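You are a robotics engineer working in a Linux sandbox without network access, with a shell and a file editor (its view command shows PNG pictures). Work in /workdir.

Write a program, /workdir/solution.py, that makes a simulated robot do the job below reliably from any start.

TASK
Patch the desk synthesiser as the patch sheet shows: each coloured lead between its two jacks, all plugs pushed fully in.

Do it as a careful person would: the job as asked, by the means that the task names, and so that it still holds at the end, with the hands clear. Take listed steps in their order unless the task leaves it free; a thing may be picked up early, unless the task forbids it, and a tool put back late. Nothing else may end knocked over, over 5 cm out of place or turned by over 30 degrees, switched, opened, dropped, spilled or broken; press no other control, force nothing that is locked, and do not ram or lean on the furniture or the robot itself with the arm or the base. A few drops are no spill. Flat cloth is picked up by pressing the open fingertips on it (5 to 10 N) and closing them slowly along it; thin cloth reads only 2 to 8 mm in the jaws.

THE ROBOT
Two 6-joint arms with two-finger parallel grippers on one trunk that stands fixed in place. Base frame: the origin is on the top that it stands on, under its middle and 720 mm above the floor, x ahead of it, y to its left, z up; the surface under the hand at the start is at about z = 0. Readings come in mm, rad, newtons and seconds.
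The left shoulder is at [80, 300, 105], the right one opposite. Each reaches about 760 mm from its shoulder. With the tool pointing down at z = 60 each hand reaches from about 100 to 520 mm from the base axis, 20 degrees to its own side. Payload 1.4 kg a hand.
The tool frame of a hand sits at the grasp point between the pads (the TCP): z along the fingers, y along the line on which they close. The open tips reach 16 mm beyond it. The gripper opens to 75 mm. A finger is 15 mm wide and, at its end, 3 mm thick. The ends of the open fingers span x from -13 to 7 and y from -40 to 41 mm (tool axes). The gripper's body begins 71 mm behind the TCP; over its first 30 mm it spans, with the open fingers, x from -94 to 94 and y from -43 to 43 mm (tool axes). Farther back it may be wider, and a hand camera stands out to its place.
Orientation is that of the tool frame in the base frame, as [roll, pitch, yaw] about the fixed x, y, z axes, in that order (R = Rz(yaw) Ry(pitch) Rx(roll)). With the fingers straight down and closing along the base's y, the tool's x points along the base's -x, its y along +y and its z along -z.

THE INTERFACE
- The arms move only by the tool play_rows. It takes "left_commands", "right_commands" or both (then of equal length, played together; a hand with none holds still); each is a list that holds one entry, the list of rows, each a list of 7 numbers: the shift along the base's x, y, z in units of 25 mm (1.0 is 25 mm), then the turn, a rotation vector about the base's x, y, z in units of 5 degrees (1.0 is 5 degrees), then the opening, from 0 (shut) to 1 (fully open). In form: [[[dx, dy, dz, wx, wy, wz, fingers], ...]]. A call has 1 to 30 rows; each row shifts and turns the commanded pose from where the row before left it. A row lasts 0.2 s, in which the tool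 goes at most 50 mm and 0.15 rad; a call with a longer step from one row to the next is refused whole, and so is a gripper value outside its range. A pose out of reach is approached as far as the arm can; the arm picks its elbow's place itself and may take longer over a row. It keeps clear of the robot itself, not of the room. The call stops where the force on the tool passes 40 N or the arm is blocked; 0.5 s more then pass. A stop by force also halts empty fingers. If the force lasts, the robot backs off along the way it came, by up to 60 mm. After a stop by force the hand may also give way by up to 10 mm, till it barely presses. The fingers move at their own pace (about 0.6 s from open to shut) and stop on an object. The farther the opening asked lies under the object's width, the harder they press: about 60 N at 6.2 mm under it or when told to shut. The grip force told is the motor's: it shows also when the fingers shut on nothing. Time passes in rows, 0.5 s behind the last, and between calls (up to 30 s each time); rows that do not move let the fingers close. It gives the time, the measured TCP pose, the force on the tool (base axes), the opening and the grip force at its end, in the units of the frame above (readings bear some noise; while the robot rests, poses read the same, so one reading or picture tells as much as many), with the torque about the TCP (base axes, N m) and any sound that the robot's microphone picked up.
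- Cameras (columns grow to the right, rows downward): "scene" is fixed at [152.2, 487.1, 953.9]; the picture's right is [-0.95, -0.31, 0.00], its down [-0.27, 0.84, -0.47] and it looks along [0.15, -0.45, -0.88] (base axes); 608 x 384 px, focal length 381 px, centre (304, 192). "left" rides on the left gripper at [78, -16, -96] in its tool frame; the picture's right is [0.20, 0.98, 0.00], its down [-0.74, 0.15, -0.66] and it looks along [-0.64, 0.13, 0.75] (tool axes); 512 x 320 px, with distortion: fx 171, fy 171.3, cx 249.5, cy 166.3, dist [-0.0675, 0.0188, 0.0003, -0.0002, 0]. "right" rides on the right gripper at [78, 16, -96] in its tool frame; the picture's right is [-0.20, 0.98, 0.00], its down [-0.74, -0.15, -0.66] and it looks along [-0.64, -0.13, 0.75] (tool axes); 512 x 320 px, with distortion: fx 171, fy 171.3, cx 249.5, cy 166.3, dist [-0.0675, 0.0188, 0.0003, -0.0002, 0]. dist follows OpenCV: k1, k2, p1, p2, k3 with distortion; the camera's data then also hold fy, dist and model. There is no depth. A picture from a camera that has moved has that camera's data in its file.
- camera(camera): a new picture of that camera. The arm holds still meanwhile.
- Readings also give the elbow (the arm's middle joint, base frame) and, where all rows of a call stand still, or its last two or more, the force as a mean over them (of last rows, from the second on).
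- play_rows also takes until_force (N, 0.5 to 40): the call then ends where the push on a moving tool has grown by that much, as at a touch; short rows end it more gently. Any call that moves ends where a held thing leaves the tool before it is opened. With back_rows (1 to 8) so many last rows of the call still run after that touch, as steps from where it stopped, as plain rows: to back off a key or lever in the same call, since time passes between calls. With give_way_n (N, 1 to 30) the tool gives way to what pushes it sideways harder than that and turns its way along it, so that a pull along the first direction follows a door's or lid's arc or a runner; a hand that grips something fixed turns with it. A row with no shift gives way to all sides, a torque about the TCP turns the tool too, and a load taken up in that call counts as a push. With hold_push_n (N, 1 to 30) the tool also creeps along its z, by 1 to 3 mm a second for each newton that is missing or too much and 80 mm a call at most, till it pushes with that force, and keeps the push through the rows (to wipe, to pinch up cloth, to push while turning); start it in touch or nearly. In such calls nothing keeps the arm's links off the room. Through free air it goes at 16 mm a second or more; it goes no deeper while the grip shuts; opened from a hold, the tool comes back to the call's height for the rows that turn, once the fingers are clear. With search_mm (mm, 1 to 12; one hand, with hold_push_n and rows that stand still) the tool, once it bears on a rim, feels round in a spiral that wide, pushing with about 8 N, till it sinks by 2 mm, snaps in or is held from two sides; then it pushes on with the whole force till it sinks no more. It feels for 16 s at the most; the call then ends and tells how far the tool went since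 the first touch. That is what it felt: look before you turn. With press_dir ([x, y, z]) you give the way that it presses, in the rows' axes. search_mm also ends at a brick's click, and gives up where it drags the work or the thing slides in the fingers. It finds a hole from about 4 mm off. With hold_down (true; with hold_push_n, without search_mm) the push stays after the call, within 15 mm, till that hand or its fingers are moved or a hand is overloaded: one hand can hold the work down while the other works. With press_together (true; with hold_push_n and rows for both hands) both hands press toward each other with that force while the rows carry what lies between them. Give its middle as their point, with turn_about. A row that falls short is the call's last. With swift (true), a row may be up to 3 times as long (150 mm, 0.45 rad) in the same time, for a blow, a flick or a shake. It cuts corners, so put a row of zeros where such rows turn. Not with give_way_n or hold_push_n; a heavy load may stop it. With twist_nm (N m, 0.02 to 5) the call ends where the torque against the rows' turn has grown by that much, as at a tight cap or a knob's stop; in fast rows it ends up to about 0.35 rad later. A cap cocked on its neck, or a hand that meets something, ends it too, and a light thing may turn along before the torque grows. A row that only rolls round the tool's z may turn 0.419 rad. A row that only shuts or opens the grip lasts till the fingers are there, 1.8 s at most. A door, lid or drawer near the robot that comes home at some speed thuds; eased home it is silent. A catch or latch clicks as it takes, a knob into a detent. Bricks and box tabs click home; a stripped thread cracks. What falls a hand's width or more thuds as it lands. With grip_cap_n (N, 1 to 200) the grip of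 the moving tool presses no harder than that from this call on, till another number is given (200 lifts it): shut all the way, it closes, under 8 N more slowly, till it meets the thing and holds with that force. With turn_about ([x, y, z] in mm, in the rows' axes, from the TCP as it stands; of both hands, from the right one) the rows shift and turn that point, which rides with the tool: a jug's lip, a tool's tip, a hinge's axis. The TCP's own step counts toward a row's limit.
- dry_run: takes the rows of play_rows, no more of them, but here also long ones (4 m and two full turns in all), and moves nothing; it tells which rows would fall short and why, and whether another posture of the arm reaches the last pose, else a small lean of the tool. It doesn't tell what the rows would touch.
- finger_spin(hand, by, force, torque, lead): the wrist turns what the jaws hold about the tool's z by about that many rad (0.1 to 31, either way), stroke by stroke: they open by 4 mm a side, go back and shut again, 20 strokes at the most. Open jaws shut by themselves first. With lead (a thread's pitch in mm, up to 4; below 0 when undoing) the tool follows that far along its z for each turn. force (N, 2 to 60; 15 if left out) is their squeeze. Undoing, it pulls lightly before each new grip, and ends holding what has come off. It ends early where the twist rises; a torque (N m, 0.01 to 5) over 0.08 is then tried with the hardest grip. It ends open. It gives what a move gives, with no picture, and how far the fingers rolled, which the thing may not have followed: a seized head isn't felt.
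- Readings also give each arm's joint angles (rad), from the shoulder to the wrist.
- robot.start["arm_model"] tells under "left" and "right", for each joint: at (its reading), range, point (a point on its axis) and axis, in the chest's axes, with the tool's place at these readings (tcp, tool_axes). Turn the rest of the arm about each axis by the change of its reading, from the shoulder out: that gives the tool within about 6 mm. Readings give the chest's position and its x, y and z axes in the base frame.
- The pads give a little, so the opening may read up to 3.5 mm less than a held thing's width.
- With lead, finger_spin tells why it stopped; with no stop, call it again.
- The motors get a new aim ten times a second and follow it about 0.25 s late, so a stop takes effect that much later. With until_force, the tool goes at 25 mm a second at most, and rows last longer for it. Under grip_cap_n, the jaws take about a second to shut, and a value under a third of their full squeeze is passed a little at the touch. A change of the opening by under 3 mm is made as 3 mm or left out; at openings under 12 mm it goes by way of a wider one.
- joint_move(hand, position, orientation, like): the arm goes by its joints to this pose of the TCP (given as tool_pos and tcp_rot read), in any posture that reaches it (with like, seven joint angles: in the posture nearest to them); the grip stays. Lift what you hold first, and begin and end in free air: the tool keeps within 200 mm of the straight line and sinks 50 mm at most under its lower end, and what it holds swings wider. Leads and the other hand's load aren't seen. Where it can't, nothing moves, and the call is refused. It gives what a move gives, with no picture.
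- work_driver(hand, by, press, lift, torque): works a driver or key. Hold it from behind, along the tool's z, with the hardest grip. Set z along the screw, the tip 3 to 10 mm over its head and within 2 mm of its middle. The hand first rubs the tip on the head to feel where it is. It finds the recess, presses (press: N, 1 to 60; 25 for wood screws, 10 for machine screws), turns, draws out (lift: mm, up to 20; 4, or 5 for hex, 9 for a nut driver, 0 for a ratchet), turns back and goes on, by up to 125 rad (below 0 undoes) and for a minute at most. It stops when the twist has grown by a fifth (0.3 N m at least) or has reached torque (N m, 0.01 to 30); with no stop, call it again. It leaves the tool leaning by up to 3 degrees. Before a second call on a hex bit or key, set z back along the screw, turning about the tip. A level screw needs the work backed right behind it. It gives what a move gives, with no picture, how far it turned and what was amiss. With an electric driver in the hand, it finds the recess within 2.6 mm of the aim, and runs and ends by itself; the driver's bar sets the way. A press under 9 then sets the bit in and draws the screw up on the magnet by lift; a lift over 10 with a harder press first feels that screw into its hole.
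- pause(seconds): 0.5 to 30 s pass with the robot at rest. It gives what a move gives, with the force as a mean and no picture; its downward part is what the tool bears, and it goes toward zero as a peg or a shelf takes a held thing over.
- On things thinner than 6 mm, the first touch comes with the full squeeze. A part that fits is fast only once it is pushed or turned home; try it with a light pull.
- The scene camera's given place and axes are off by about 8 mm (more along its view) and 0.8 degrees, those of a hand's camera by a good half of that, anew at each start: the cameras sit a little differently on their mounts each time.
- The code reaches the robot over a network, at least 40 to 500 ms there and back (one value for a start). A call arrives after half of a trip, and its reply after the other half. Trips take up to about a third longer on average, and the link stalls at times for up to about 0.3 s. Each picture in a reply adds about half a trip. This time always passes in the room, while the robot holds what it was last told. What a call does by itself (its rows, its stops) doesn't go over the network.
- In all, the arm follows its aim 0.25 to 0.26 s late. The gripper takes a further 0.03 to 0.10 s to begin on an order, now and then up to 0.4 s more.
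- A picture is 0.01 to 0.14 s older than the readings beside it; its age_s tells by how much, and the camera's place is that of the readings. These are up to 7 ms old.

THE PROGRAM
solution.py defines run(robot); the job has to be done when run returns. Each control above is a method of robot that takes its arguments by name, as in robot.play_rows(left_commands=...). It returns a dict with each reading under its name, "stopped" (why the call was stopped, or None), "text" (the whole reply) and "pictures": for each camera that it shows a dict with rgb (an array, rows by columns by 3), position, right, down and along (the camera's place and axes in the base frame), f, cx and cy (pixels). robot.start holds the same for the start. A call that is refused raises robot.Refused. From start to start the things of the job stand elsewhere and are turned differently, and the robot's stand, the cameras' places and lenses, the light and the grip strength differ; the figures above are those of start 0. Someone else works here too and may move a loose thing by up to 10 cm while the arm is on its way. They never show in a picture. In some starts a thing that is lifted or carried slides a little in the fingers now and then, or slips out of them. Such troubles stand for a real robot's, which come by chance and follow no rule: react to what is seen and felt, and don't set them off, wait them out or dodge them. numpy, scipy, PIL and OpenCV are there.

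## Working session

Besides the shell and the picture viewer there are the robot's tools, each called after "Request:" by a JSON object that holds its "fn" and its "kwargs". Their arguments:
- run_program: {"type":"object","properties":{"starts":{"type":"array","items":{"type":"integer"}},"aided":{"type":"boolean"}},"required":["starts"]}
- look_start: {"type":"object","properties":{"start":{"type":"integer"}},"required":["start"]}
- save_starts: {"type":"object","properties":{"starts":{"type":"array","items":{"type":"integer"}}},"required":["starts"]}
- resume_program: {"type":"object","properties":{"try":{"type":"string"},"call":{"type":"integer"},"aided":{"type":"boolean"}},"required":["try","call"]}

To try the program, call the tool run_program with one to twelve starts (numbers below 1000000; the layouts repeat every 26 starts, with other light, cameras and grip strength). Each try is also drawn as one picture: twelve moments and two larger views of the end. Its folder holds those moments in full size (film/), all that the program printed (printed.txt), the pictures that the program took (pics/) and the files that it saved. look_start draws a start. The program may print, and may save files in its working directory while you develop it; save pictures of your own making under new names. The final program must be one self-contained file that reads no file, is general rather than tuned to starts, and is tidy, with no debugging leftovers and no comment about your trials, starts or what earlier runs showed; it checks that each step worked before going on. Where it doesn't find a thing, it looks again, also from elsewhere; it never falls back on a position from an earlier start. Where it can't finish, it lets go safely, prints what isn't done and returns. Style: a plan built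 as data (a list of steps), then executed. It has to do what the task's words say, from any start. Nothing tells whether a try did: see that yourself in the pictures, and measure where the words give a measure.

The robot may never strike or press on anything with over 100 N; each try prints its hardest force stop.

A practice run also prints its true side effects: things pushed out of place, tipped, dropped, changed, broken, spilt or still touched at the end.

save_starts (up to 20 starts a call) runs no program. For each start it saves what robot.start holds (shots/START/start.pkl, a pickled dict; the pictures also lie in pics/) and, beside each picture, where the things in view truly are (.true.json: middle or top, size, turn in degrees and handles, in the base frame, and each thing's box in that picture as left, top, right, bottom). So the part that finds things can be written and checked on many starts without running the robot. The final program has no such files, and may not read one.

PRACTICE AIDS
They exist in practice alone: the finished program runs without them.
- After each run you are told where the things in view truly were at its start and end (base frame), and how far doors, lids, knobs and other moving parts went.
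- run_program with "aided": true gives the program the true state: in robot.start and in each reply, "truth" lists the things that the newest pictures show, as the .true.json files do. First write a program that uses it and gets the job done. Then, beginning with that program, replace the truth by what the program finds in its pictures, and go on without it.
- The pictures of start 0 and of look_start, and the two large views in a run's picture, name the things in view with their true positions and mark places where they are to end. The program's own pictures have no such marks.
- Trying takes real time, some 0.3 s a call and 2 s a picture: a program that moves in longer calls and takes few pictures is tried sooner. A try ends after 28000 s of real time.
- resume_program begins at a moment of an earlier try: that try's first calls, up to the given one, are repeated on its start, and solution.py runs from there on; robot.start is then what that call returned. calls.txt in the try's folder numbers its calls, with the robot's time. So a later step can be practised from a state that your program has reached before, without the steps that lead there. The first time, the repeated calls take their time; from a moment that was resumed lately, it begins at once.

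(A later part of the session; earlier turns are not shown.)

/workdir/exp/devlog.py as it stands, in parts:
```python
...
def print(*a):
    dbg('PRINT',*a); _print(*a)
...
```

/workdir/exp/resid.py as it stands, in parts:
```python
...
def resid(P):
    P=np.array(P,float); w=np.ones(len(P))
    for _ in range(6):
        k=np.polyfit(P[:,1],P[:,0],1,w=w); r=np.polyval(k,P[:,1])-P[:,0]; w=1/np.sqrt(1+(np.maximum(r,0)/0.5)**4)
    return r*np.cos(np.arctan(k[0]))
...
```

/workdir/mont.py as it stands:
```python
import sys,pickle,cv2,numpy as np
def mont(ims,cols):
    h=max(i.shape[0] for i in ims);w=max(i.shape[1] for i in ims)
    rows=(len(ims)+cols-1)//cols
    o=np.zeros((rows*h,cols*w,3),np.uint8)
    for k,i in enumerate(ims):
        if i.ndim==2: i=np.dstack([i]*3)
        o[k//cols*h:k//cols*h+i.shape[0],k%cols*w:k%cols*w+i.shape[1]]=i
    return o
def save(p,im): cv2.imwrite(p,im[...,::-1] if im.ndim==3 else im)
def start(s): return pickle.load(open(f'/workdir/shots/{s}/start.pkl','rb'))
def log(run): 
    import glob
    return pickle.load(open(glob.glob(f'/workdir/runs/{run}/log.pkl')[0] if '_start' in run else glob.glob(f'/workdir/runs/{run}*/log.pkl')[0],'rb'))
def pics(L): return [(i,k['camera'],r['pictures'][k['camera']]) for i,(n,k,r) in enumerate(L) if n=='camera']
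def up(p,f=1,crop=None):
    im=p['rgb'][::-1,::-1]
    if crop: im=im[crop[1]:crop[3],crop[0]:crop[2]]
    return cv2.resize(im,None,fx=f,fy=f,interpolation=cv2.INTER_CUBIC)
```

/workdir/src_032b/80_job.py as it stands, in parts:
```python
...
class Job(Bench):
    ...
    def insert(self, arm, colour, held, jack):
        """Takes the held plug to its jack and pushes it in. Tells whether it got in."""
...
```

Request:
{"fn": "run_program", "kwargs": {"starts": [236,237,238,239,240,241,242,243,244,245,246,247], "aided": false}}

```text
start 236: the program ran to its end; ended at 583 s after 304 calls; force stops 0; side effects: none; picture: runs/033_start236/film.png
truly, at the start (base frame, mm): red patch lead middle [403.0, 439.0, 3.0]; red plug middle [526.0, 451.0, 6.0], turned -94.0 degrees; red plug middle [523.0, 411.0, 6.0], turned -94.0 degrees; yellow patch lead middle [379.0, -274.0, 3.0]; yellow plug middle [499.0, -249.0, 6.0], turned -85.0 degrees; yellow plug middle [503.0, -289.0, 6.0], turned -85.0 degrees; blue patch lead middle [202.0, 351.0, 3.0]; blue plug middle [326.0, 354.0, 6.0], turned -98.0 degrees; blue plug middle [321.0, 314.0, 6.0], turned -98.0 degrees; green patch lead middle [215.0, -324.0, 3.0]; green plug middle [338.0, -306.0, 6.0], turned -91.0 degrees; green plug middle [337.0, -347.0, 6.0], turned -91.0 degrees; orange patch lead middle [357.0, -356.0, 3.0]; orange plug middle [460.0, -425.0, 6.0], turned -114.0 degrees; desk synthesiser middle [452.0, 38.0, 36.0], turned -91.0 degrees; diffuser block middle [400.0, 573.0, 53.0], turned -90.0 degrees
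truly, at the end (base frame, mm): red patch lead middle [259.0, 190.0, 15.0]; red plug middle [375.0, 150.0, 30.0], turned -91.0 degrees; red plug middle [375.0, 214.0, 30.0], turned -90.0 degrees; yellow patch lead middle [283.0, 71.0, 16.0]; yellow plug middle [372.0, -41.0, 30.0], turned -91.0 degrees; yellow plug middle [375.0, 182.0, 30.0], turned -90.0 degrees; blue patch lead middle [258.0, 93.0, 12.0]; blue plug middle [374.0, 55.0, 30.0], turned -91.0 degrees; blue plug middle [374.0, 118.0, 30.0], turned -90.0 degrees; green patch lead middle [261.0, -52.0, 17.0]; green plug middle [373.0, -10.0, 30.0], turned -90.0 degrees; green plug middle [372.0, -105.0, 30.0], turned -91.0 degrees; orange patch lead middle [255.0, -109.0, 15.0]; orange plug middle [371.0, -138.0, 30.0], turned -91.0 degrees; orange plug middle [372.0, -73.0, 30.0], turned -91.0 degrees; diffuser block middle [324.0, 573.0, 28.0], turned -94.0 degrees
The synthesiser is patched.

start 237: the program ran to its end; ended at 662 s after 320 calls; force stops 0; side effects: none; picture: runs/033_start237/film.png
truly, at the start (base frame, mm): red patch lead middle [435.0, 315.0, 3.0]; red plug middle [559.0, 304.0, 6.0], turned -104.0 degrees; red plug middle [549.0, 265.0, 6.0], turned -104.0 degrees; yellow patch lead middle [263.0, -341.0, 3.0]; yellow plug middle [383.0, -310.0, 6.0], turned -85.0 degrees; yellow plug middle [387.0, -350.0, 6.0], turned -85.0 degrees; blue patch lead middle [210.0, 184.0, 3.0]; blue plug middle [326.0, 227.0, 6.0], turned -79.0 degrees; blue plug middle [334.0, 187.0, 6.0], turned -79.0 degrees; green patch lead middle [401.0, -448.0, 3.0]; green plug middle [521.0, -415.0, 6.0], turned -84.0 degrees; green plug middle [525.0, -455.0, 6.0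], turned -84.0 degrees; orange patch lead middle [239.0, -576.0, 3.0]; orange plug middle [345.0, -513.0, 6.0], turned -68.0 degrees; orange plug middle [360.0, -550.0, 6.0], turned -68.0 degrees; diffuser block middle [400.0, 473.0, 53.0], turned -90.0 degrees
truly, at the end (base frame, mm): red patch lead middle [246.0, 107.0, 15.0]; red plug middle [360.0, 60.0, 30.0], turned -94.0 degrees; red plug middle [364.0, 124.0, 30.0], turned -94.0 degrees; yellow patch lead middle [264.0, -13.0, 17.0]; yellow plug middle [346.0, -131.0, 30.0], turned -95.0 degrees; yellow plug middle [362.0, 92.0, 30.0], turned -94.0 degrees; blue patch lead middle [239.0, 7.0, 14.0]; blue plug middle [353.0, -36.0, 30.0], turned -94.0 degrees; blue plug middle [358.0, 28.0, 30.0], turned -94.0 degrees; green patch lead middle [231.0, -143.0, 15.0]; green plug middle [341.0, -195.0, 30.0], turned -94.0 degrees; green plug middle [348.0, -100.0, 30.0], turned -94.0 degrees; orange patch lead middle [225.0, -192.0, 15.0]; orange plug middle [339.0, -227.0, 30.0], turned -94.0 degrees; orange plug middle [344.0, -163.0, 30.0], turned -94.0 degrees; diffuser block middle [324.0, 473.0, 28.0], turned -94.0 degrees
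The synthesiser is patched.

start 238: the program ran to its end; ended at 610 s after 318 calls; force stops 0; side effects: none; picture: runs/033_start238/film.png
truly, at the start (base frame, mm): red patch lead middle [342.0, 352.0, 3.0]; red plug middle [454.0, 406.0, 6.0], turned -73.0 degrees; red plug middle [466.0, 368.0, 6.0], turned -73.0 degrees; yellow patch lead middle [299.0, -230.0, 3.0]; yellow plug middle [423.0, -225.0, 6.0], turned -97.0 degrees; yellow plug middle [418.0, -264.0, 6.0], turned -97.0 degrees; blue patch lead middle [220.0, 275.0, 3.0]; blue plug middle [339.0, 312.0, 6.0], turned -82.0 degrees; blue plug middle [344.0, 272.0, 6.0], turned -82.0 degrees; green patch lead middle [380.0, -344.0, 3.0]; green plug middle [499.0, -379.0, 6.0], turned -115.0 degrees; green plug middle [482.0, -415.0, 6.0], turned -115.0 degrees; orange patch lead middle [271.0, -396.0, 3.0]; orange plug middle [395.0, -406.0, 6.0], turned -104.0 degrees; orange plug middle [385.0, -444.0, 6.0], turned -104.0 degrees; diffuser block middle [350.0, 523.0, 53.0], turned -90.0 degrees
truly, at the end (base frame, mm): red patch lead middle [200.0, 162.0, 14.0]; red plug middle [316.0, 125.0, 30.0], turned -90.0 degrees; red plug middle [316.0, 189.0, 30.0], turned -89.0 degrees; yellow patch lead middle [237.0, 44.0, 19.0]; yellow plug middle [316.0, 157.0, 30.0], turned -89.0 degrees; yellow plug middle [318.0, -67.0, 30.0], turned -90.0 degrees; blue patch lead middle [201.0, 66.0, 12.0]; blue plug middle [317.0, 29.0, 30.0], turned -90.0 degrees; blue plug middle [317.0, 93.0, 30.0], turned -89.0 degrees; green patch lead middle [204.0, -87.0, 17.0]; green plug middle [319.0, -131.0, 30.0], turned -90.0 degrees; green plug middle [318.0, -35.0, 30.0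], turned -89.0 degrees; orange patch lead middle [202.0, -133.0, 13.0]; orange plug middle [318.0, -163.0, 30.0], turned -90.0 degrees; orange plug middle [318.0, -99.0, 30.0], turned -89.0 degrees; diffuser block middle [274.0, 599.0, 40.0], turned -87.0 degrees
The synthesiser is patched.

start 239: the program ran to its end; ended at 585 s after 312 calls; force stops 0; side effects: none; picture: runs/033_start239/film.png
truly, at the start (base frame, mm): red patch lead middle [327.0, 302.0, 3.0]; red plug middle [417.0, 384.0, 6.0], turned -62.0 degrees; red plug middle [442.0, 352.0, 6.0], turned -56.0 degrees; yellow patch lead middle [244.0, -253.0, 3.0]; yellow plug middle [367.0, -263.0, 6.0], turned -104.0 degrees; yellow plug middle [358.0, -302.0, 6.0], turned -104.0 degrees; blue patch lead middle [293.0, 305.0, 5.0]; blue plug middle [418.0, 298.0, 6.0], turned -99.0 degrees; blue plug middle [407.0, 262.0, 6.0], turned -104.0 degrees; green patch lead middle [335.0, -373.0, 3.0]; green plug middle [450.0, -328.0, 6.0], turned -78.0 degrees; green plug middle [458.0, -367.0, 6.0], turned -77.0 degrees; orange patch lead middle [441.0, -383.0, 4.0]; orange plug middle [562.0, -355.0, 6.0], turned -88.0 degrees; orange plug middle [564.0, -395.0, 6.0], turned -88.0 degrees; diffuser block middle [400.0, 523.0, 53.0], turned -90.0 degrees
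truly, at the end (base frame, mm): red patch lead middle [235.0, 134.0, 16.0]; red plug middle [347.0, 110.0, 30.0], turned -95.0 degrees; red plug middle [353.0, 174.0, 30.0], turned -95.0 degrees; yellow patch lead middle [251.0, 38.0, 14.0]; yellow plug middle [329.0, -81.0, 30.0], turned -96.0 degrees; yellow plug middle [350.0, 142.0, 30.0], turned -95.0 degrees; blue patch lead middle [227.0, 69.0, 14.0]; blue plug middle [338.0, 14.0, 30.0], turned -95.0 degrees; blue plug middle [344.0, 78.0, 30.0], turned -95.0 degrees; green patch lead middle [216.0, -96.0, 14.0]; green plug middle [324.0, -145.0, 30.0], turned -96.0 degrees; green plug middle [332.0, -49.0, 30.0], turned -95.0 degrees; orange patch lead middle [209.0, -129.0, 16.0]; orange plug middle [321.0, -177.0, 30.0], turned -95.0 degrees; orange plug middle [326.0, -113.0, 30.0], turned -95.0 degrees; diffuser block middle [248.0, 523.0, 15.0], turned -89.0 degrees
The synthesiser is patched.

start 240: the program ran to its end; ended at 711 s after 370 calls; force stops 0; side effects: none; picture: runs/033_start240/film.png
truly, at the start (base frame, mm): red patch lead middle [372.0, 446.0, 3.0]; red plug middle [491.0, 482.0, 6.0], turned -82.0 degrees; red plug middle [496.0, 443.0, 6.0], turned -82.0 degrees; yellow patch lead middle [282.0, -177.0, 3.0]; yellow plug middle [404.0, -153.0, 6.0], turned -88.0 degrees; yellow plug middle [405.0, -193.0, 6.0], turned -88.0 degrees; blue patch lead middle [316.0, 313.0, 3.0]; blue plug middle [412.0, 386.0, 6.0], turned -53.0 degrees; blue plug middle [436.0, 354.0, 6.0], turned -53.0 degrees; green patch lead middle [226.0, -250.0, 3.0]; green plug middle [350.0, -234.0, 6.0], turned -92.0 degrees; green plug middle [348.0, -274.0, 6.0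], turned -92.0 degrees; orange patch lead middle [396.0, -353.0, 3.0]; orange plug middle [510.0, -305.0, 6.0], turned -76.0 degrees; orange plug middle [519.0, -343.0, 6.0], turned -76.0 degrees; desk synthesiser middle [410.0, 94.0, 36.0], turned -84.0 degrees
truly, at the end (base frame, mm): red patch lead middle [206.0, 225.0, 14.0]; red plug middle [326.0, 198.0, 30.0], turned -84.0 degrees; red plug middle [319.0, 262.0, 30.0], turned -84.0 degrees; yellow patch lead middle [244.0, 109.0, 15.0]; yellow plug middle [345.0, 7.0, 30.0], turned -85.0 degrees; yellow plug middle [322.0, 230.0, 30.0], turned -84.0 degrees; blue patch lead middle [214.0, 128.0, 24.0]; blue plug middle [329.0, 166.0, 30.0], turned -84.0 degrees; blue plug middle [335.0, 103.0, 30.0], turned 95.0 degrees; green patch lead middle [234.0, -22.0, 15.0]; green plug middle [352.0, -56.0, 30.0], turned -84.0 degrees; green plug middle [342.0, 39.0, 30.0], turned -84.0 degrees; orange patch lead middle [237.0, -74.0, 15.0]; orange plug middle [355.0, -88.0, 30.0], turned -84.0 degrees; orange plug middle [348.0, -25.0, 30.0], turned -84.0 degrees; ball grille middle [313.0, -760.0, 143.0], turned -90.0 degrees
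The synthesiser is patched.

start 241: the program ran to its end; ended at 858 s after 389 calls; force stops 0; side effects: none; picture: runs/033_start241/film.png
truly, at the start (base frame, mm): red patch lead middle [206.0, 460.0, 3.0]; red plug middle [329.0, 475.0, 6.0], turned -92.0 degrees; red plug middle [328.0, 435.0, 6.0], turned -92.0 degrees; yellow patch lead middle [322.0, -218.0, 3.0]; yellow plug middle [428.0, -154.0, 6.0], turned -68.0 degrees; yellow plug middle [443.0, -191.0, 6.0], turned -68.0 degrees; blue patch lead middle [319.0, 357.0, 3.0]; blue plug middle [429.0, 416.0, 6.0], turned -71.0 degrees; blue plug middle [442.0, 378.0, 6.0], turned -71.0 degrees; green patch lead middle [345.0, -326.0, 3.0]; green plug middle [448.0, -257.0, 6.0], turned -65.0 degrees; green plug middle [464.0, -293.0, 6.0], turned -65.0 degrees; orange patch lead middle [376.0, -403.0, 3.0]; orange plug middle [488.0, -348.0, 6.0], turned -73.0 degrees; orange plug middle [499.0, -386.0, 6.0], turned -73.0 degrees; desk synthesiser middle [351.0, 106.0, 36.0], turned -87.0 degrees
truly, at the end (base frame, mm): red patch lead middle [149.0, 244.0, 16.0]; red plug middle [268.0, 213.0, 30.0], turned -86.0 degrees; red plug middle [264.0, 276.0, 30.0], turned -86.0 degrees; yellow patch lead middle [184.0, 127.0, 14.0]; yellow plug middle [280.0, 21.0, 30.0], turned -87.0 degrees; yellow plug middle [266.0, 244.0, 30.0], turned -86.0 degrees; blue patch lead middle [156.0, 149.0, 14.0]; blue plug middle [274.0, 117.0, 30.0], turned -86.0 degrees; blue plug middle [270.0, 181.0, 30.0], turned -86.0 degrees; green patch lead middle [169.0, -5.0, 14.0]; green plug middle [285.0, -43.0, 30.0], turned -86.0 degrees; green plug middle [278.0, 53.0, 30.0],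 turned -86.0 degrees; orange patch lead middle [169.0, -56.0, 14.0]; orange plug middle [287.0, -75.0, 30.0], turned -87.0 degrees; orange plug middle [283.0, -11.0, 30.0], turned -86.0 degrees; ball grille middle [263.0, -760.0, 143.0], turned -90.0 degrees
The synthesiser is patched.

start 242: the program ran to its end; ended at 669 s after 311 calls; force stops 0; side effects: none; picture: runs/033_start242/film.png
truly, at the start (base frame, mm): red patch lead middle [395.0, 375.0, 3.0]; red plug middle [517.0, 356.0, 6.0], turned -89.0 degrees; yellow patch lead middle [210.0, -281.0, 3.0]; yellow plug middle [331.0, -258.0, 6.0], turned -89.0 degrees; yellow plug middle [332.0, -298.0, 6.0], turned -89.0 degrees; blue patch lead middle [269.0, 298.0, 3.0]; blue plug middle [392.0, 316.0, 6.0], turned -91.0 degrees; blue plug middle [391.0, 276.0, 6.0], turned -91.0 degrees; green patch lead middle [401.0, -237.0, 3.0]; green plug middle [522.0, -267.0, 6.0], turned -113.0 degrees; green plug middle [506.0, -304.0, 6.0], turned -113.0 degrees; orange patch lead middle [252.0, -444.0, 3.0]; orange plug middle [371.0, -410.0, 6.0], turned -83.0 degrees; orange plug middle [376.0, -450.0, 6.0], turned -83.0 degrees; diffuser block middle [400.0, 523.0, 53.0], turned -90.0 degrees; diffuser block middle [324.0, 523.0, 28.0], turned -94.0 degrees
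truly, at the end (base frame, mm): red patch lead middle [241.0, 151.0, 14.0]; red plug middle [358.0, 116.0, 30.0], turned -89.0 degrees; red plug middle [356.0, 179.0, 30.0], turned -88.0 degrees; yellow patch lead middle [272.0, 34.0, 13.0]; yellow plug middle [363.0, -76.0, 30.0], turned -89.0 degrees; yellow plug middle [357.0, 147.0, 30.0], turned -88.0 degrees; blue patch lead middle [243.0, 53.0, 15.0]; blue plug middle [360.0, 20.0, 30.0], turned -89.0 degrees; blue plug middle [359.0, 83.0, 30.0], turned -88.0 degrees; green patch lead middle [338.0, -150.0, 16.0]; green plug middle [365.0, -140.0, 30.0], turned -89.0 degrees; green plug middle [362.0, -45.0, 30.0], turned -88.0 degrees; orange patch lead middle [249.0, -147.0, 15.0]; orange plug middle [366.0, -172.0, 30.0], turned -89.0 degrees; orange plug middle [364.0, -108.0, 30.0], turned -88.0 degrees; diffuser block middle [248.0, 523.0, 15.0], turned -89.0 degrees
The synthesiser is patched.

start 243: the program ran to its end; ended at 666 s after 359 calls; force stops 0; side effects: none; picture: runs/033_start243/film.png
truly, at the start (base frame, mm): red patch lead middle [252.0, 201.0, 3.0]; red plug middle [344.0, 284.0, 6.0], turned -57.0 degrees; red plug middle [365.0, 250.0, 6.0], turned -57.0 degrees; yellow patch lead middle [238.0, -334.0, 3.0]; yellow plug middle [360.0, -359.0, 6.0], turned -111.0 degrees; yellow plug middle [345.0, -397.0, 6.0], turned -111.0 degrees; blue patch lead middle [313.0, 240.0, 7.0]; blue plug middle [433.0, 214.0, 6.0], turned -112.0 degrees; blue plug middle [418.0, 177.0, 6.0], turned -112.0 degrees; green patch lead middle [307.0, -492.0, 3.0]; green plug middle [422.0, -445.0, 6.0], turned -77.0 degrees; green plug middle [431.0, -484.0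, 6.0], turned -77.0 degrees; orange patch lead middle [287.0, -606.0, 3.0]; orange plug middle [395.0, -546.0, 6.0], turned -70.0 degrees; orange plug middle [409.0, -583.0, 6.0], turned -70.0 degrees; diffuser block middle [350.0, 423.0, 53.0], turned -90.0 degrees
truly, at the end (base frame, mm): red patch lead middle [194.0, 41.0, 15.0]; red plug middle [313.0, 11.0, 30.0], turned -86.0 degrees; red plug middle [308.0, 75.0, 30.0], turned -85.0 degrees; yellow patch lead middle [229.0, -75.0, 15.0]; yellow plug middle [327.0, -180.0, 30.0], turned -86.0 degrees; yellow plug middle [310.0, 43.0, 30.0], turned -85.0 degrees; blue patch lead middle [204.0, -55.0, 18.0]; blue plug middle [320.0, -84.0, 30.0], turned -86.0 degrees; blue plug middle [315.0, -21.0, 30.0], turned -85.0 degrees; green patch lead middle [216.0, -206.0, 15.0]; green plug middle [332.0, -244.0, 30.0], turned -86.0 degrees; green plug middle [325.0, -148.0, 30.0], turned -85.0 degrees; orange patch lead middle [216.0, -254.0, 15.0]; orange plug middle [334.0, -276.0, 30.0], turned -86.0 degrees; orange plug middle [330.0, -212.0, 30.0], turned -86.0 degrees; diffuser block middle [274.0, 499.0, 40.0], turned -87.0 degrees
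The synthesiser is patched.

start 244: the program ran to its end; ended at 873 s after 423 calls; force stops 0; side effects: none; picture: runs/033_start244/film.png
truly, at the start (base frame, mm): red patch lead middle [426.0, 441.0, 3.0]; red plug middle [530.0, 503.0, 6.0], turned -69.0 degrees; red plug middle [544.0, 466.0, 6.0], turned -69.0 degrees; yellow patch lead middle [400.0, -270.0, 6.0]; yellow plug middle [494.0, -190.0, 6.0], turned -60.0 degrees; yellow plug middle [514.0, -224.0, 6.0], turned -60.0 degrees; blue patch lead middle [219.0, 427.0, 3.0]; blue plug middle [341.0, 407.0, 6.0], turned -109.0 degrees; blue plug middle [328.0, 369.0, 6.0], turned -109.0 degrees; green patch lead middle [260.0, -184.0, 3.0]; green plug middle [377.0, -227.0, 6.0], turned -120.0 degrees; green plug middle [357.0, -262.0, 6.0], turned -120.0 degrees; orange patch lead middle [344.0, -395.0, 3.0]; orange plug middle [465.0, -368.0, 6.0], turned -87.0 degrees; orange plug middle [467.0, -408.0, 6.0], turned -87.0 degrees; desk synthesiser middle [409.0, 102.0, 36.0], turned -100.0 degrees
truly, at the end (base frame, mm): red patch lead middle [249.0, 278.0, 15.0]; red plug middle [352.0, 225.0, 30.0], turned -100.0 degrees; red plug middle [363.0, 288.0, 30.0], turned -100.0 degrees; yellow patch lead middle [254.0, 161.0, 17.0]; yellow plug middle [319.0, 36.0, 30.0], turned -101.0 degrees; yellow plug middle [357.0, 256.0, 30.0], turned -99.0 degrees; blue patch lead middle [228.0, 187.0, 13.0]; blue plug middle [336.0, 130.0, 30.0], turned -100.0 degrees; blue plug middle [347.0, 193.0, 30.0], turned -100.0 degrees; green patch lead middle [204.0, 36.0, 16.0]; green plug middle [309.0, -27.0, 30.0], turned -100.0 degrees; green plug middle [325.0, 67.0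, 30.0], turned -99.0 degrees; orange patch lead middle [194.0, -11.0, 13.0]; orange plug middle [303.0, -59.0, 30.0], turned -100.0 degrees; orange plug middle [314.0, 4.0, 30.0], turned -99.0 degrees; ball grille middle [313.0, -760.0, 143.0], turned -90.0 degrees
blue lead into OSCILLATOR RAMP: the left arm was stopped: stopped in row 25 (left hand): the arm was blocked; the commanded pose is now the measured one
The synthesiser is patched.

start 245: the program ran to its end; ended at 680 s after 349 calls; force stops 0; side effects: none; picture: runs/033_start245/film.png
truly, at the start (base frame, mm): red patch lead middle [260.0, 299.0, 3.0]; red plug middle [379.0, 334.0, 6.0], turned -83.0 degrees; red plug middle [384.0, 294.0, 6.0], turned -83.0 degrees; yellow patch lead middle [239.0, -314.0, 3.0]; yellow plug middle [362.0, -301.0, 6.0], turned -93.0 degrees; yellow plug middle [360.0, -341.0, 6.0], turned -93.0 degrees; blue patch lead middle [314.0, 218.0, 3.0]; blue plug middle [433.0, 252.0, 6.0], turned -84.0 degrees; blue plug middle [438.0, 212.0, 6.0], turned -84.0 degrees; green patch lead middle [411.0, -376.0, 3.0]; green plug middle [531.0, -345.0, 6.0], turned -85.0 degrees; green plug middle [534.0, -385.0, 6.0], turned -85.0 degrees; orange patch lead middle [375.0, -537.0, 3.0]; orange plug middle [489.0, -489.0, 6.0], turned -76.0 degrees; orange plug middle [498.0, -528.0, 6.0], turned -76.0 degrees; diffuser block middle [400.0, 473.0, 53.0], turned -90.0 degrees
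truly, at the end (base frame, mm): red patch lead middle [225.0, 110.0, 15.0]; red plug middle [342.0, 76.0, 30.0], turned -89.0 degrees; red plug middle [341.0, 140.0, 30.0], turned -89.0 degrees; yellow patch lead middle [253.0, -6.0, 14.0]; yellow plug middle [345.0, -116.0, 30.0], turned -90.0 degrees; yellow plug middle [341.0, 108.0, 30.0], turned -89.0 degrees; blue patch lead middle [226.0, 11.0, 16.0]; blue plug middle [342.0, 44.0, 30.0], turned -89.0 degrees; blue plug middle [343.0, -20.0, 30.0], turned -90.0 degrees; green patch lead middle [232.0, -138.0, 14.0]; green plug middle [346.0, -180.0, 30.0], turned -89.0 degrees; green plug middle [344.0, -84.0, 30.0], turned -89.0 degrees; orange patch lead middle [230.0, -189.0, 15.0]; orange plug middle [347.0, -212.0, 30.0], turned -89.0 degrees; orange plug middle [346.0, -148.0, 30.0], turned -89.0 degrees; diffuser block middle [248.0, 625.0, 28.0], turned -85.0 degrees
The synthesiser is patched.

start 246: the program ran to its end; ended at 893 s after 418 calls; force stops 0; side effects: none; picture: runs/033_start246/film.png
truly, at the start (base frame, mm): red patch lead middle [433.0, 398.0, 3.0]; red plug middle [542.0, 456.0, 6.0], turned -71.0 degrees; red plug middle [555.0, 419.0, 6.0], turned -71.0 degrees; yellow patch lead middle [383.0, -314.0, 3.0]; yellow plug middle [489.0, -250.0, 6.0], turned -68.0 degrees; yellow plug middle [504.0, -287.0, 6.0], turned -68.0 degrees; blue patch lead middle [185.0, 195.0, 3.0]; blue plug middle [289.0, 262.0, 6.0], turned -66.0 degrees; blue plug middle [305.0, 225.0, 6.0], turned -66.0 degrees; green patch lead middle [394.0, -386.0, 3.0]; green plug middle [506.0, -333.0, 6.0], turned -74.0 degrees; green plug middle [517.0, -371.0, 6.0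], turned -74.0 degrees; orange patch lead middle [262.0, -388.0, 3.0]; orange plug middle [385.0, -397.0, 6.0], turned -105.0 degrees; orange plug middle [375.0, -437.0, 6.0], turned -103.0 degrees; desk synthesiser middle [422.0, 48.0, 36.0], turned -89.0 degrees
truly, at the end (base frame, mm): red patch lead middle [252.0, 207.0, 15.0]; red plug middle [366.0, 165.0, 30.0], turned -93.0 degrees; red plug middle [370.0, 228.0, 30.0], turned -93.0 degrees; yellow patch lead middle [271.0, 90.0, 16.0]; yellow plug middle [354.0, -27.0, 30.0], turned -94.0 degrees; yellow plug middle [368.0, 197.0, 30.0], turned -93.0 degrees; blue patch lead middle [246.0, 111.0, 12.0]; blue plug middle [360.0, 69.0, 30.0], turned -94.0 degrees; blue plug middle [364.0, 133.0, 30.0], turned -93.0 degrees; green patch lead middle [241.0, -47.0, 13.0]; green plug middle [350.0, -91.0, 30.0], turned -94.0 degrees; green plug middle [356.0, 5.0, 30.0], turned -93.0 degrees; orange patch lead middle [234.0, -91.0, 15.0]; orange plug middle [348.0, -123.0, 30.0], turned -94.0 degrees; orange plug middle [352.0, -59.0, 30.0], turned -93.0 degrees; diffuser block middle [248.0, 573.0, 15.0], turned -89.0 degrees
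The synthesiser is patched.

start 247: the program ran to its end; ended at 710 s after 341 calls; force stops 0; side effects: none; picture: runs/033_start247/film.png
truly, at the start (base frame, mm): red patch lead middle [358.0, 406.0, 3.0]; red plug middle [476.0, 368.0, 6.0], turned -117.0 degrees; red plug middle [458.0, 332.0, 6.0], turned -117.0 degrees; yellow patch lead middle [255.0, -247.0, 3.0]; yellow plug middle [378.0, -257.0, 6.0], turned -104.0 degrees; yellow plug middle [369.0, -295.0, 6.0], turned -104.0 degrees; blue patch lead middle [201.0, 272.0, 3.0]; blue plug middle [324.0, 287.0, 6.0], turned -93.0 degrees; blue plug middle [323.0, 247.0, 6.0], turned -93.0 degrees; green patch lead middle [321.0, -360.0, 3.0]; green plug middle [444.0, -341.0, 6.0], turned -90.0 degrees; green plug middle [444.0, -381.0, 6.0], turned -90.0 degrees; orange patch lead middle [173.0, -474.0, 3.0]; orange plug middle [295.0, -456.0, 6.0], turned -91.0 degrees; orange plug middle [295.0, -496.0, 6.0], turned -91.0 degrees; diffuser block middle [350.0, 523.0, 53.0], turned -90.0 degrees
truly, at the end (base frame, mm): red patch lead middle [163.0, 152.0, 16.0]; red plug middle [279.0, 112.0, 30.0], turned -92.0 degrees; red plug middle [281.0, 176.0, 30.0], turned -91.0 degrees; yellow patch lead middle [191.0, 35.0, 19.0]; yellow plug middle [280.0, 144.0, 30.0], turned 90.0 degrees; yellow plug middle [274.0, -79.0, 30.0], turned -92.0 degrees; blue patch lead middle [161.0, 55.0, 14.0]; blue plug middle [277.0, 17.0, 30.0], turned -92.0 degrees; blue plug middle [278.0, 80.0, 30.0], turned -91.0 degrees; green patch lead middle [161.0, -97.0, 15.0]; green plug middle [273.0, -143.0, 30.0], turned -92.0 degrees; green plug middle [275.0, -48.0, 30.0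], turned -91.0 degrees; orange patch lead middle [156.0, -145.0, 14.0]; orange plug middle [272.0, -175.0, 30.0], turned -92.0 degrees; orange plug middle [273.0, -111.0, 30.0], turned -92.0 degrees; diffuser block middle [274.0, 599.0, 40.0], turned -87.0 degrees
The synthesiser is patched.
```

```bash
cd /workdir; cat exp/resid.py; ls runs/033_start244; cat runs/033_start244/printed.txt
```

```text
import sys,glob,pickle,re
import numpy as np
np.set_printoptions(linewidth=200,suppress=True,precision=1)
def resid(P):
    P=np.array(P,float); w=np.ones(len(P))
    for _ in range(6):
        k=np.polyfit(P[:,1],P[:,0],1,w=w); r=np.polyval(k,P[:,1])-P[:,0]; w=1/np.sqrt(1+(np.maximum(r,0)/0.5)**4)
    return r*np.cos(np.arctan(k[0]))
if __name__=='__main__':
  allr=[]
  for d in sorted(glob.glob('runs/'+sys.argv[1]+'_*')):
    try: L=pickle.load(open(d+'/log.pkl','rb'))
    except Exception: continue
    if 'is patched' not in open(d+'/printed.txt').read(): continue
    seen={}
    dbg=open(d+'/dbg.txt').read()
    m=re.findall(r'\[(\d+)\] STEP check all',dbg)
    if not m: continue
    for n,k,r in L[int(m[-1]):]:
        for t in r.get('truth') or []:
            if t['name'].endswith('plug') and t['centre'][2]>24: seen[(t['name'],round(t['centre'][1]/1))]=t
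    T=[]
    for t in seen.values():
        if all(abs(t['centre'][1]-u['centre'][1])>10 for u in T): T.append(t)
    T.sort(key=lambda t:-t['centre'][1])
    if len(T)<6: continue
    r=resid([t['centre'][:2] for t in T]); allr+=list(r)
    print(d[5:],len(T),r,'<<<' if r.max()>0.95 else '')
  allr=np.array(allr); print(len(allr),np.histogram(allr,[-2,-1,-.5,0,.5,.75,1,1.25,1.5,2,3,9]))
calls.txt
film
film.png
pics
printed.txt
solution.py
blue lead into OSCILLATOR RAMP: the left arm was stopped: stopped in row 25 (left hand): the arm was blocked; the commanded pose is now the measured one
The synthesiser is patched.
```

View /workdir/runs/033_start244/film.png

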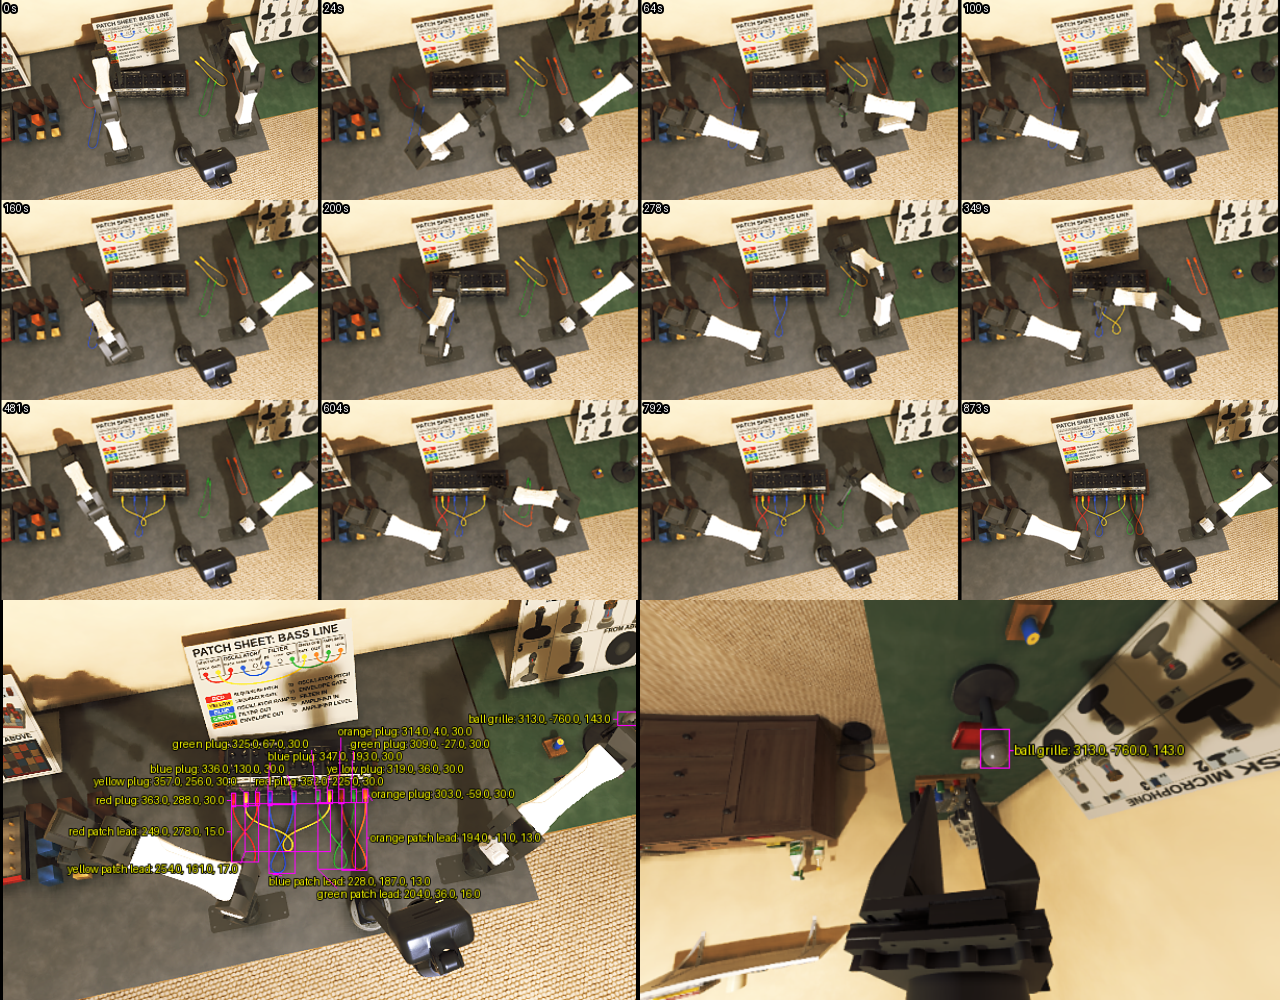

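View /workdir/runs/033_start242/film.png

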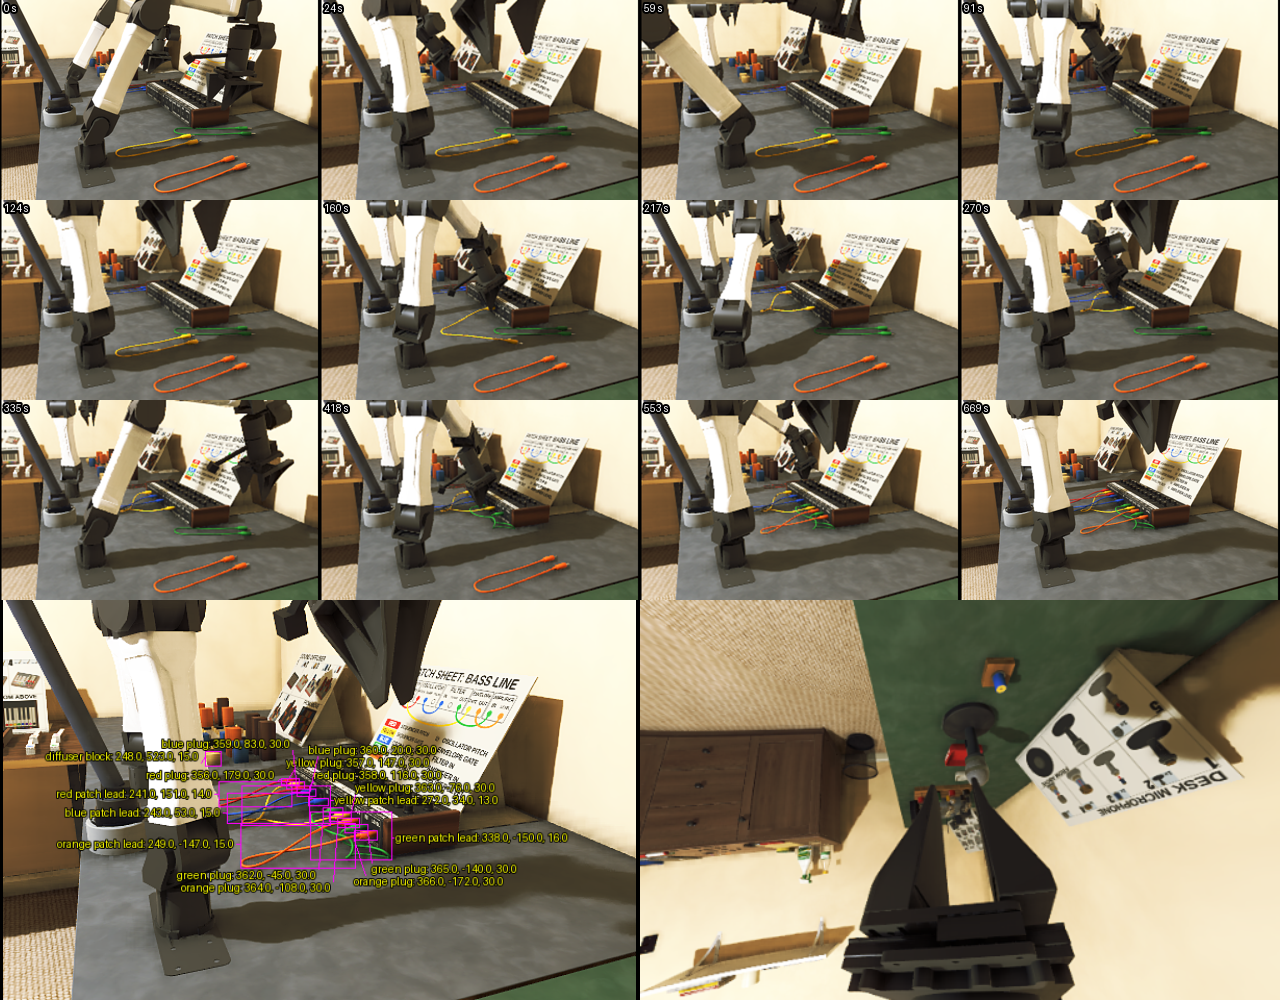

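```bash
cd /workdir; cat > exp/r33.py <<'E'
import sys; sys.path.insert(0,'exp')
from resid import *
D={236:"375,150 375,214 372,-41 375,182 374,55 374,118 373,-10 372,-105 371,-138 372,-73",
237:"360,60 364,124 346,-131 362,92 353,-36 358,28 341,-195 348,-100 339,-227 344,-163",
238:"316,125 316,189 316,157 318,-67 317,29 317,93 319,-131 318,-35 318,-163 318,-99",
239:"347,110 353,174 329,-81 350,142 338,14 344,78 324,-145 332,-49 321,-177 326,-113",
240:"326,198 319,262 345,7 322,230 329,166 335,103 352,-56 342,39 355,-88 348,-25",
241:"268,213 264,276 280,21 266,244 274,117 270,181 285,-43 278,53 287,-75 283,-11",
242:"358,116 356,179 363,-76 357,147 360,20 359,83 365,-140 362,-45 366,-172 364,-108",
243:"313,11 308,75 327,-180 310,43 320,-84 315,-21 332,-244 325,-148 334,-276 330,-212",
244:"352,225 363,288 319,36 357,256 336,130 347,193 309,-27 325,67 303,-59 314,4",
245:"342,76 341,140 345,-116 341,108 342,44 343,-20 346,-180 344,-84 347,-212 346,-148",
246:"366,165 370,228 354,-27 368,197 360,69 364,133 350,-91 356,5 348,-123 352,-59",
247:"279,112 281,176 280,144 274,-79 277,17 278,80 273,-143 275,-48 272,-175 273,-111"}
for s,t in D.items():
    P=[tuple(map(float,p.split(','))) for p in t.split()]; C='rryybbggoo'
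    o=np.argsort([-p[1] for p in P]); P=np.array(P)[o]
    print(s,''.join(C[i] for i in o),np.round(np.linalg.norm(P-P[0],axis=1)/32).astype(int),resid(P))
E
python3 exp/r33.py; awk '{print}' runs/033_start244/calls.txt | sed -n 50,110p | tr '\n' ';'; ls runs/033_start244/pics | grep png | sed -n 18,45p | tr '\n' ' '
```

```text
236 ryrbbgyogo [ 0  1  2  3  5  7  8  9 10 11] [ 0.4  0.  -0.3  0.3 -0.4 -0.2  0.5  0.1 -0.3  0.3]
237 ryrbbgyogo [ 0  1  2  3  5  7  8  9 10 11] [ 0.5  0.2 -0.1 -0.4 -0.1  0.3  0.  -0.3  0.3  0. ]
238 ryrbbgyogo [ 0  1  2  3  5  7  8  9 10 11] [-0.2  0.1  0.4 -0.3  0.2 -0.2  0.1  0.4 -0.3  0.9]
239 ryrbbgyogo [ 0  1  2  3  5  7  8  9 10 11] [-0.2 -0.1 -0.   0.   0.2  0.4  0.5  0.6 -0.4 -0.3]
240 ryrbbgyogo [ 0  1  2  3  5  7  8  9 10 11] [ 0.   0.3 -0.4 -0.1  0.3 -0.1  0.2  0.5 -0.3 -0. ]
241 ryrbbgyogo [ 0  1  2  3  5  7  8  9 10 11] [-0.2 -0.1 -0.   0.1  0.3  0.5  0.6 -0.3 -0.2 -0.1]
242 ryrbbgyogo [ 0  1  2  3  5  7  8  9 10 11] [ 0.1 -0.  -0.2 -0.3  0.5  0.3  0.1  0.  -0.1 -0.2]
243 ryrbbgyogo [ 0  1  2  3  5  7  8  9 10 11] [-0.1  0.3 -0.2  0.2 -0.1 -0.2  0.2 -0.4  0.   0.5]
244 ryrbbgyogo [ 0  1  2  3  5  7  8  9 10 11] [ 0.   0.5  0.1 -0.4 -0.2 -0.1  0.6  0.1 -0.3  0.2]
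245 ryrbbgyogo [ 0  1  2  3  5  7  8  9 10 11] [-0.4  0.2 -0.3  0.3  0.4  0.5  0.1 -0.4  0.2 -0.3]
246 ryrbbgyogo [ 0  1  2  3  5  7  8  9 10 11] [-0.  0.  0.  0.  0.  0.  0. -0. -0. -0.]
247 ryrbbgyogo [ 0  1  2  3  5  7  8  9 10 11] [-0.2 -0.1  0.1  0.3 -0.3  0.1  0.3  0.5 -0.3 -0.1]
50 135.0 s camera;51 139.2 s play_rows;52 139.5 s camera;53 148.9 s play_rows;54 152.3 s play_rows;55 154.3 s play_rows;56 154.6 s camera;57 159.6 s play_rows;58 160.0 s camera;59 163.2 s play_rows;60 165.0 s play_rows;61 166.6 s play_rows;62 168.0 s play_rows;63 170.2 s play_rows;64 173.2 s play_rows;65 173.5 s camera;66 176.1 s play_rows;67 176.4 s camera;68 178.2 s play_rows;69 179.6 s play_rows;70 181.1 s play_rows;71 182.5 s play_rows;72 183.9 s play_rows;73 184.2 s camera;74 186.5 s play_rows;75 186.7 s camera;76 188.3 s play_rows;77 189.8 s play_rows;78 191.2 s play_rows;79 192.7 s play_rows;80 194.1 s play_rows;81 200.5 s play_rows;82 202.4 s pause;83 203.8 s play_rows;84 205.4 s play_rows;85 206.9 s play_rows;86 207.2 s camera;87 207.8 s camera;88 210.9 s play_rows;89 211.2 s camera;90 214.2 s play_rows;91 214.5 s camera;92 217.5 s play_rows;93 219.3 s play_rows;94 221.0 s play_rows;95 222.4 s play_rows;96 224.7 s play_rows;97 228.3 s play_rows;98 228.6 s camera;99 231.2 s play_rows;100 231.5 s camera;101 233.3 s play_rows;102 234.7 s play_rows;103 236.1 s play_rows;104 237.6 s play_rows;105 243.4 s play_rows;106 246.2 s play_rows;107 248.8 s play_rows;108 250.2 s play_rows;109 252.6 s play_rows;110 253.0 s camera;051_right.png 054_right.png 059_left.png 062_left.png 068_right.png 070_right.png 075_left.png 078_left.png 086_left.png 088_left.png 095_left.png 097_left.png 110_left.png 111_left.png 113_left.png 116_left.png 124_left.png 126_left.png 138_left.png 144_right.png 146_right.png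 154_right.png 156_right.png 163_right.png 165_right.png 177_right.png 179_right.png 182_right.png 
```

```bash
cd /workdir; python3 - <<'E'
import cv2,numpy as np
from mont import *
ims=[cv2.imread(f'runs/033_start244/pics/{n:03d}_left.png')[::-1,::-1,::-1] for n in (88,95,97,110,111,113)]
ims=[cv2.resize(i[60:260,130:400],None,fx=2,fy=2,interpolation=cv2.INTER_CUBIC) for i in ims]
save('tmp/m.png',mont(ims,3))
E
```

```text
(no output)
```

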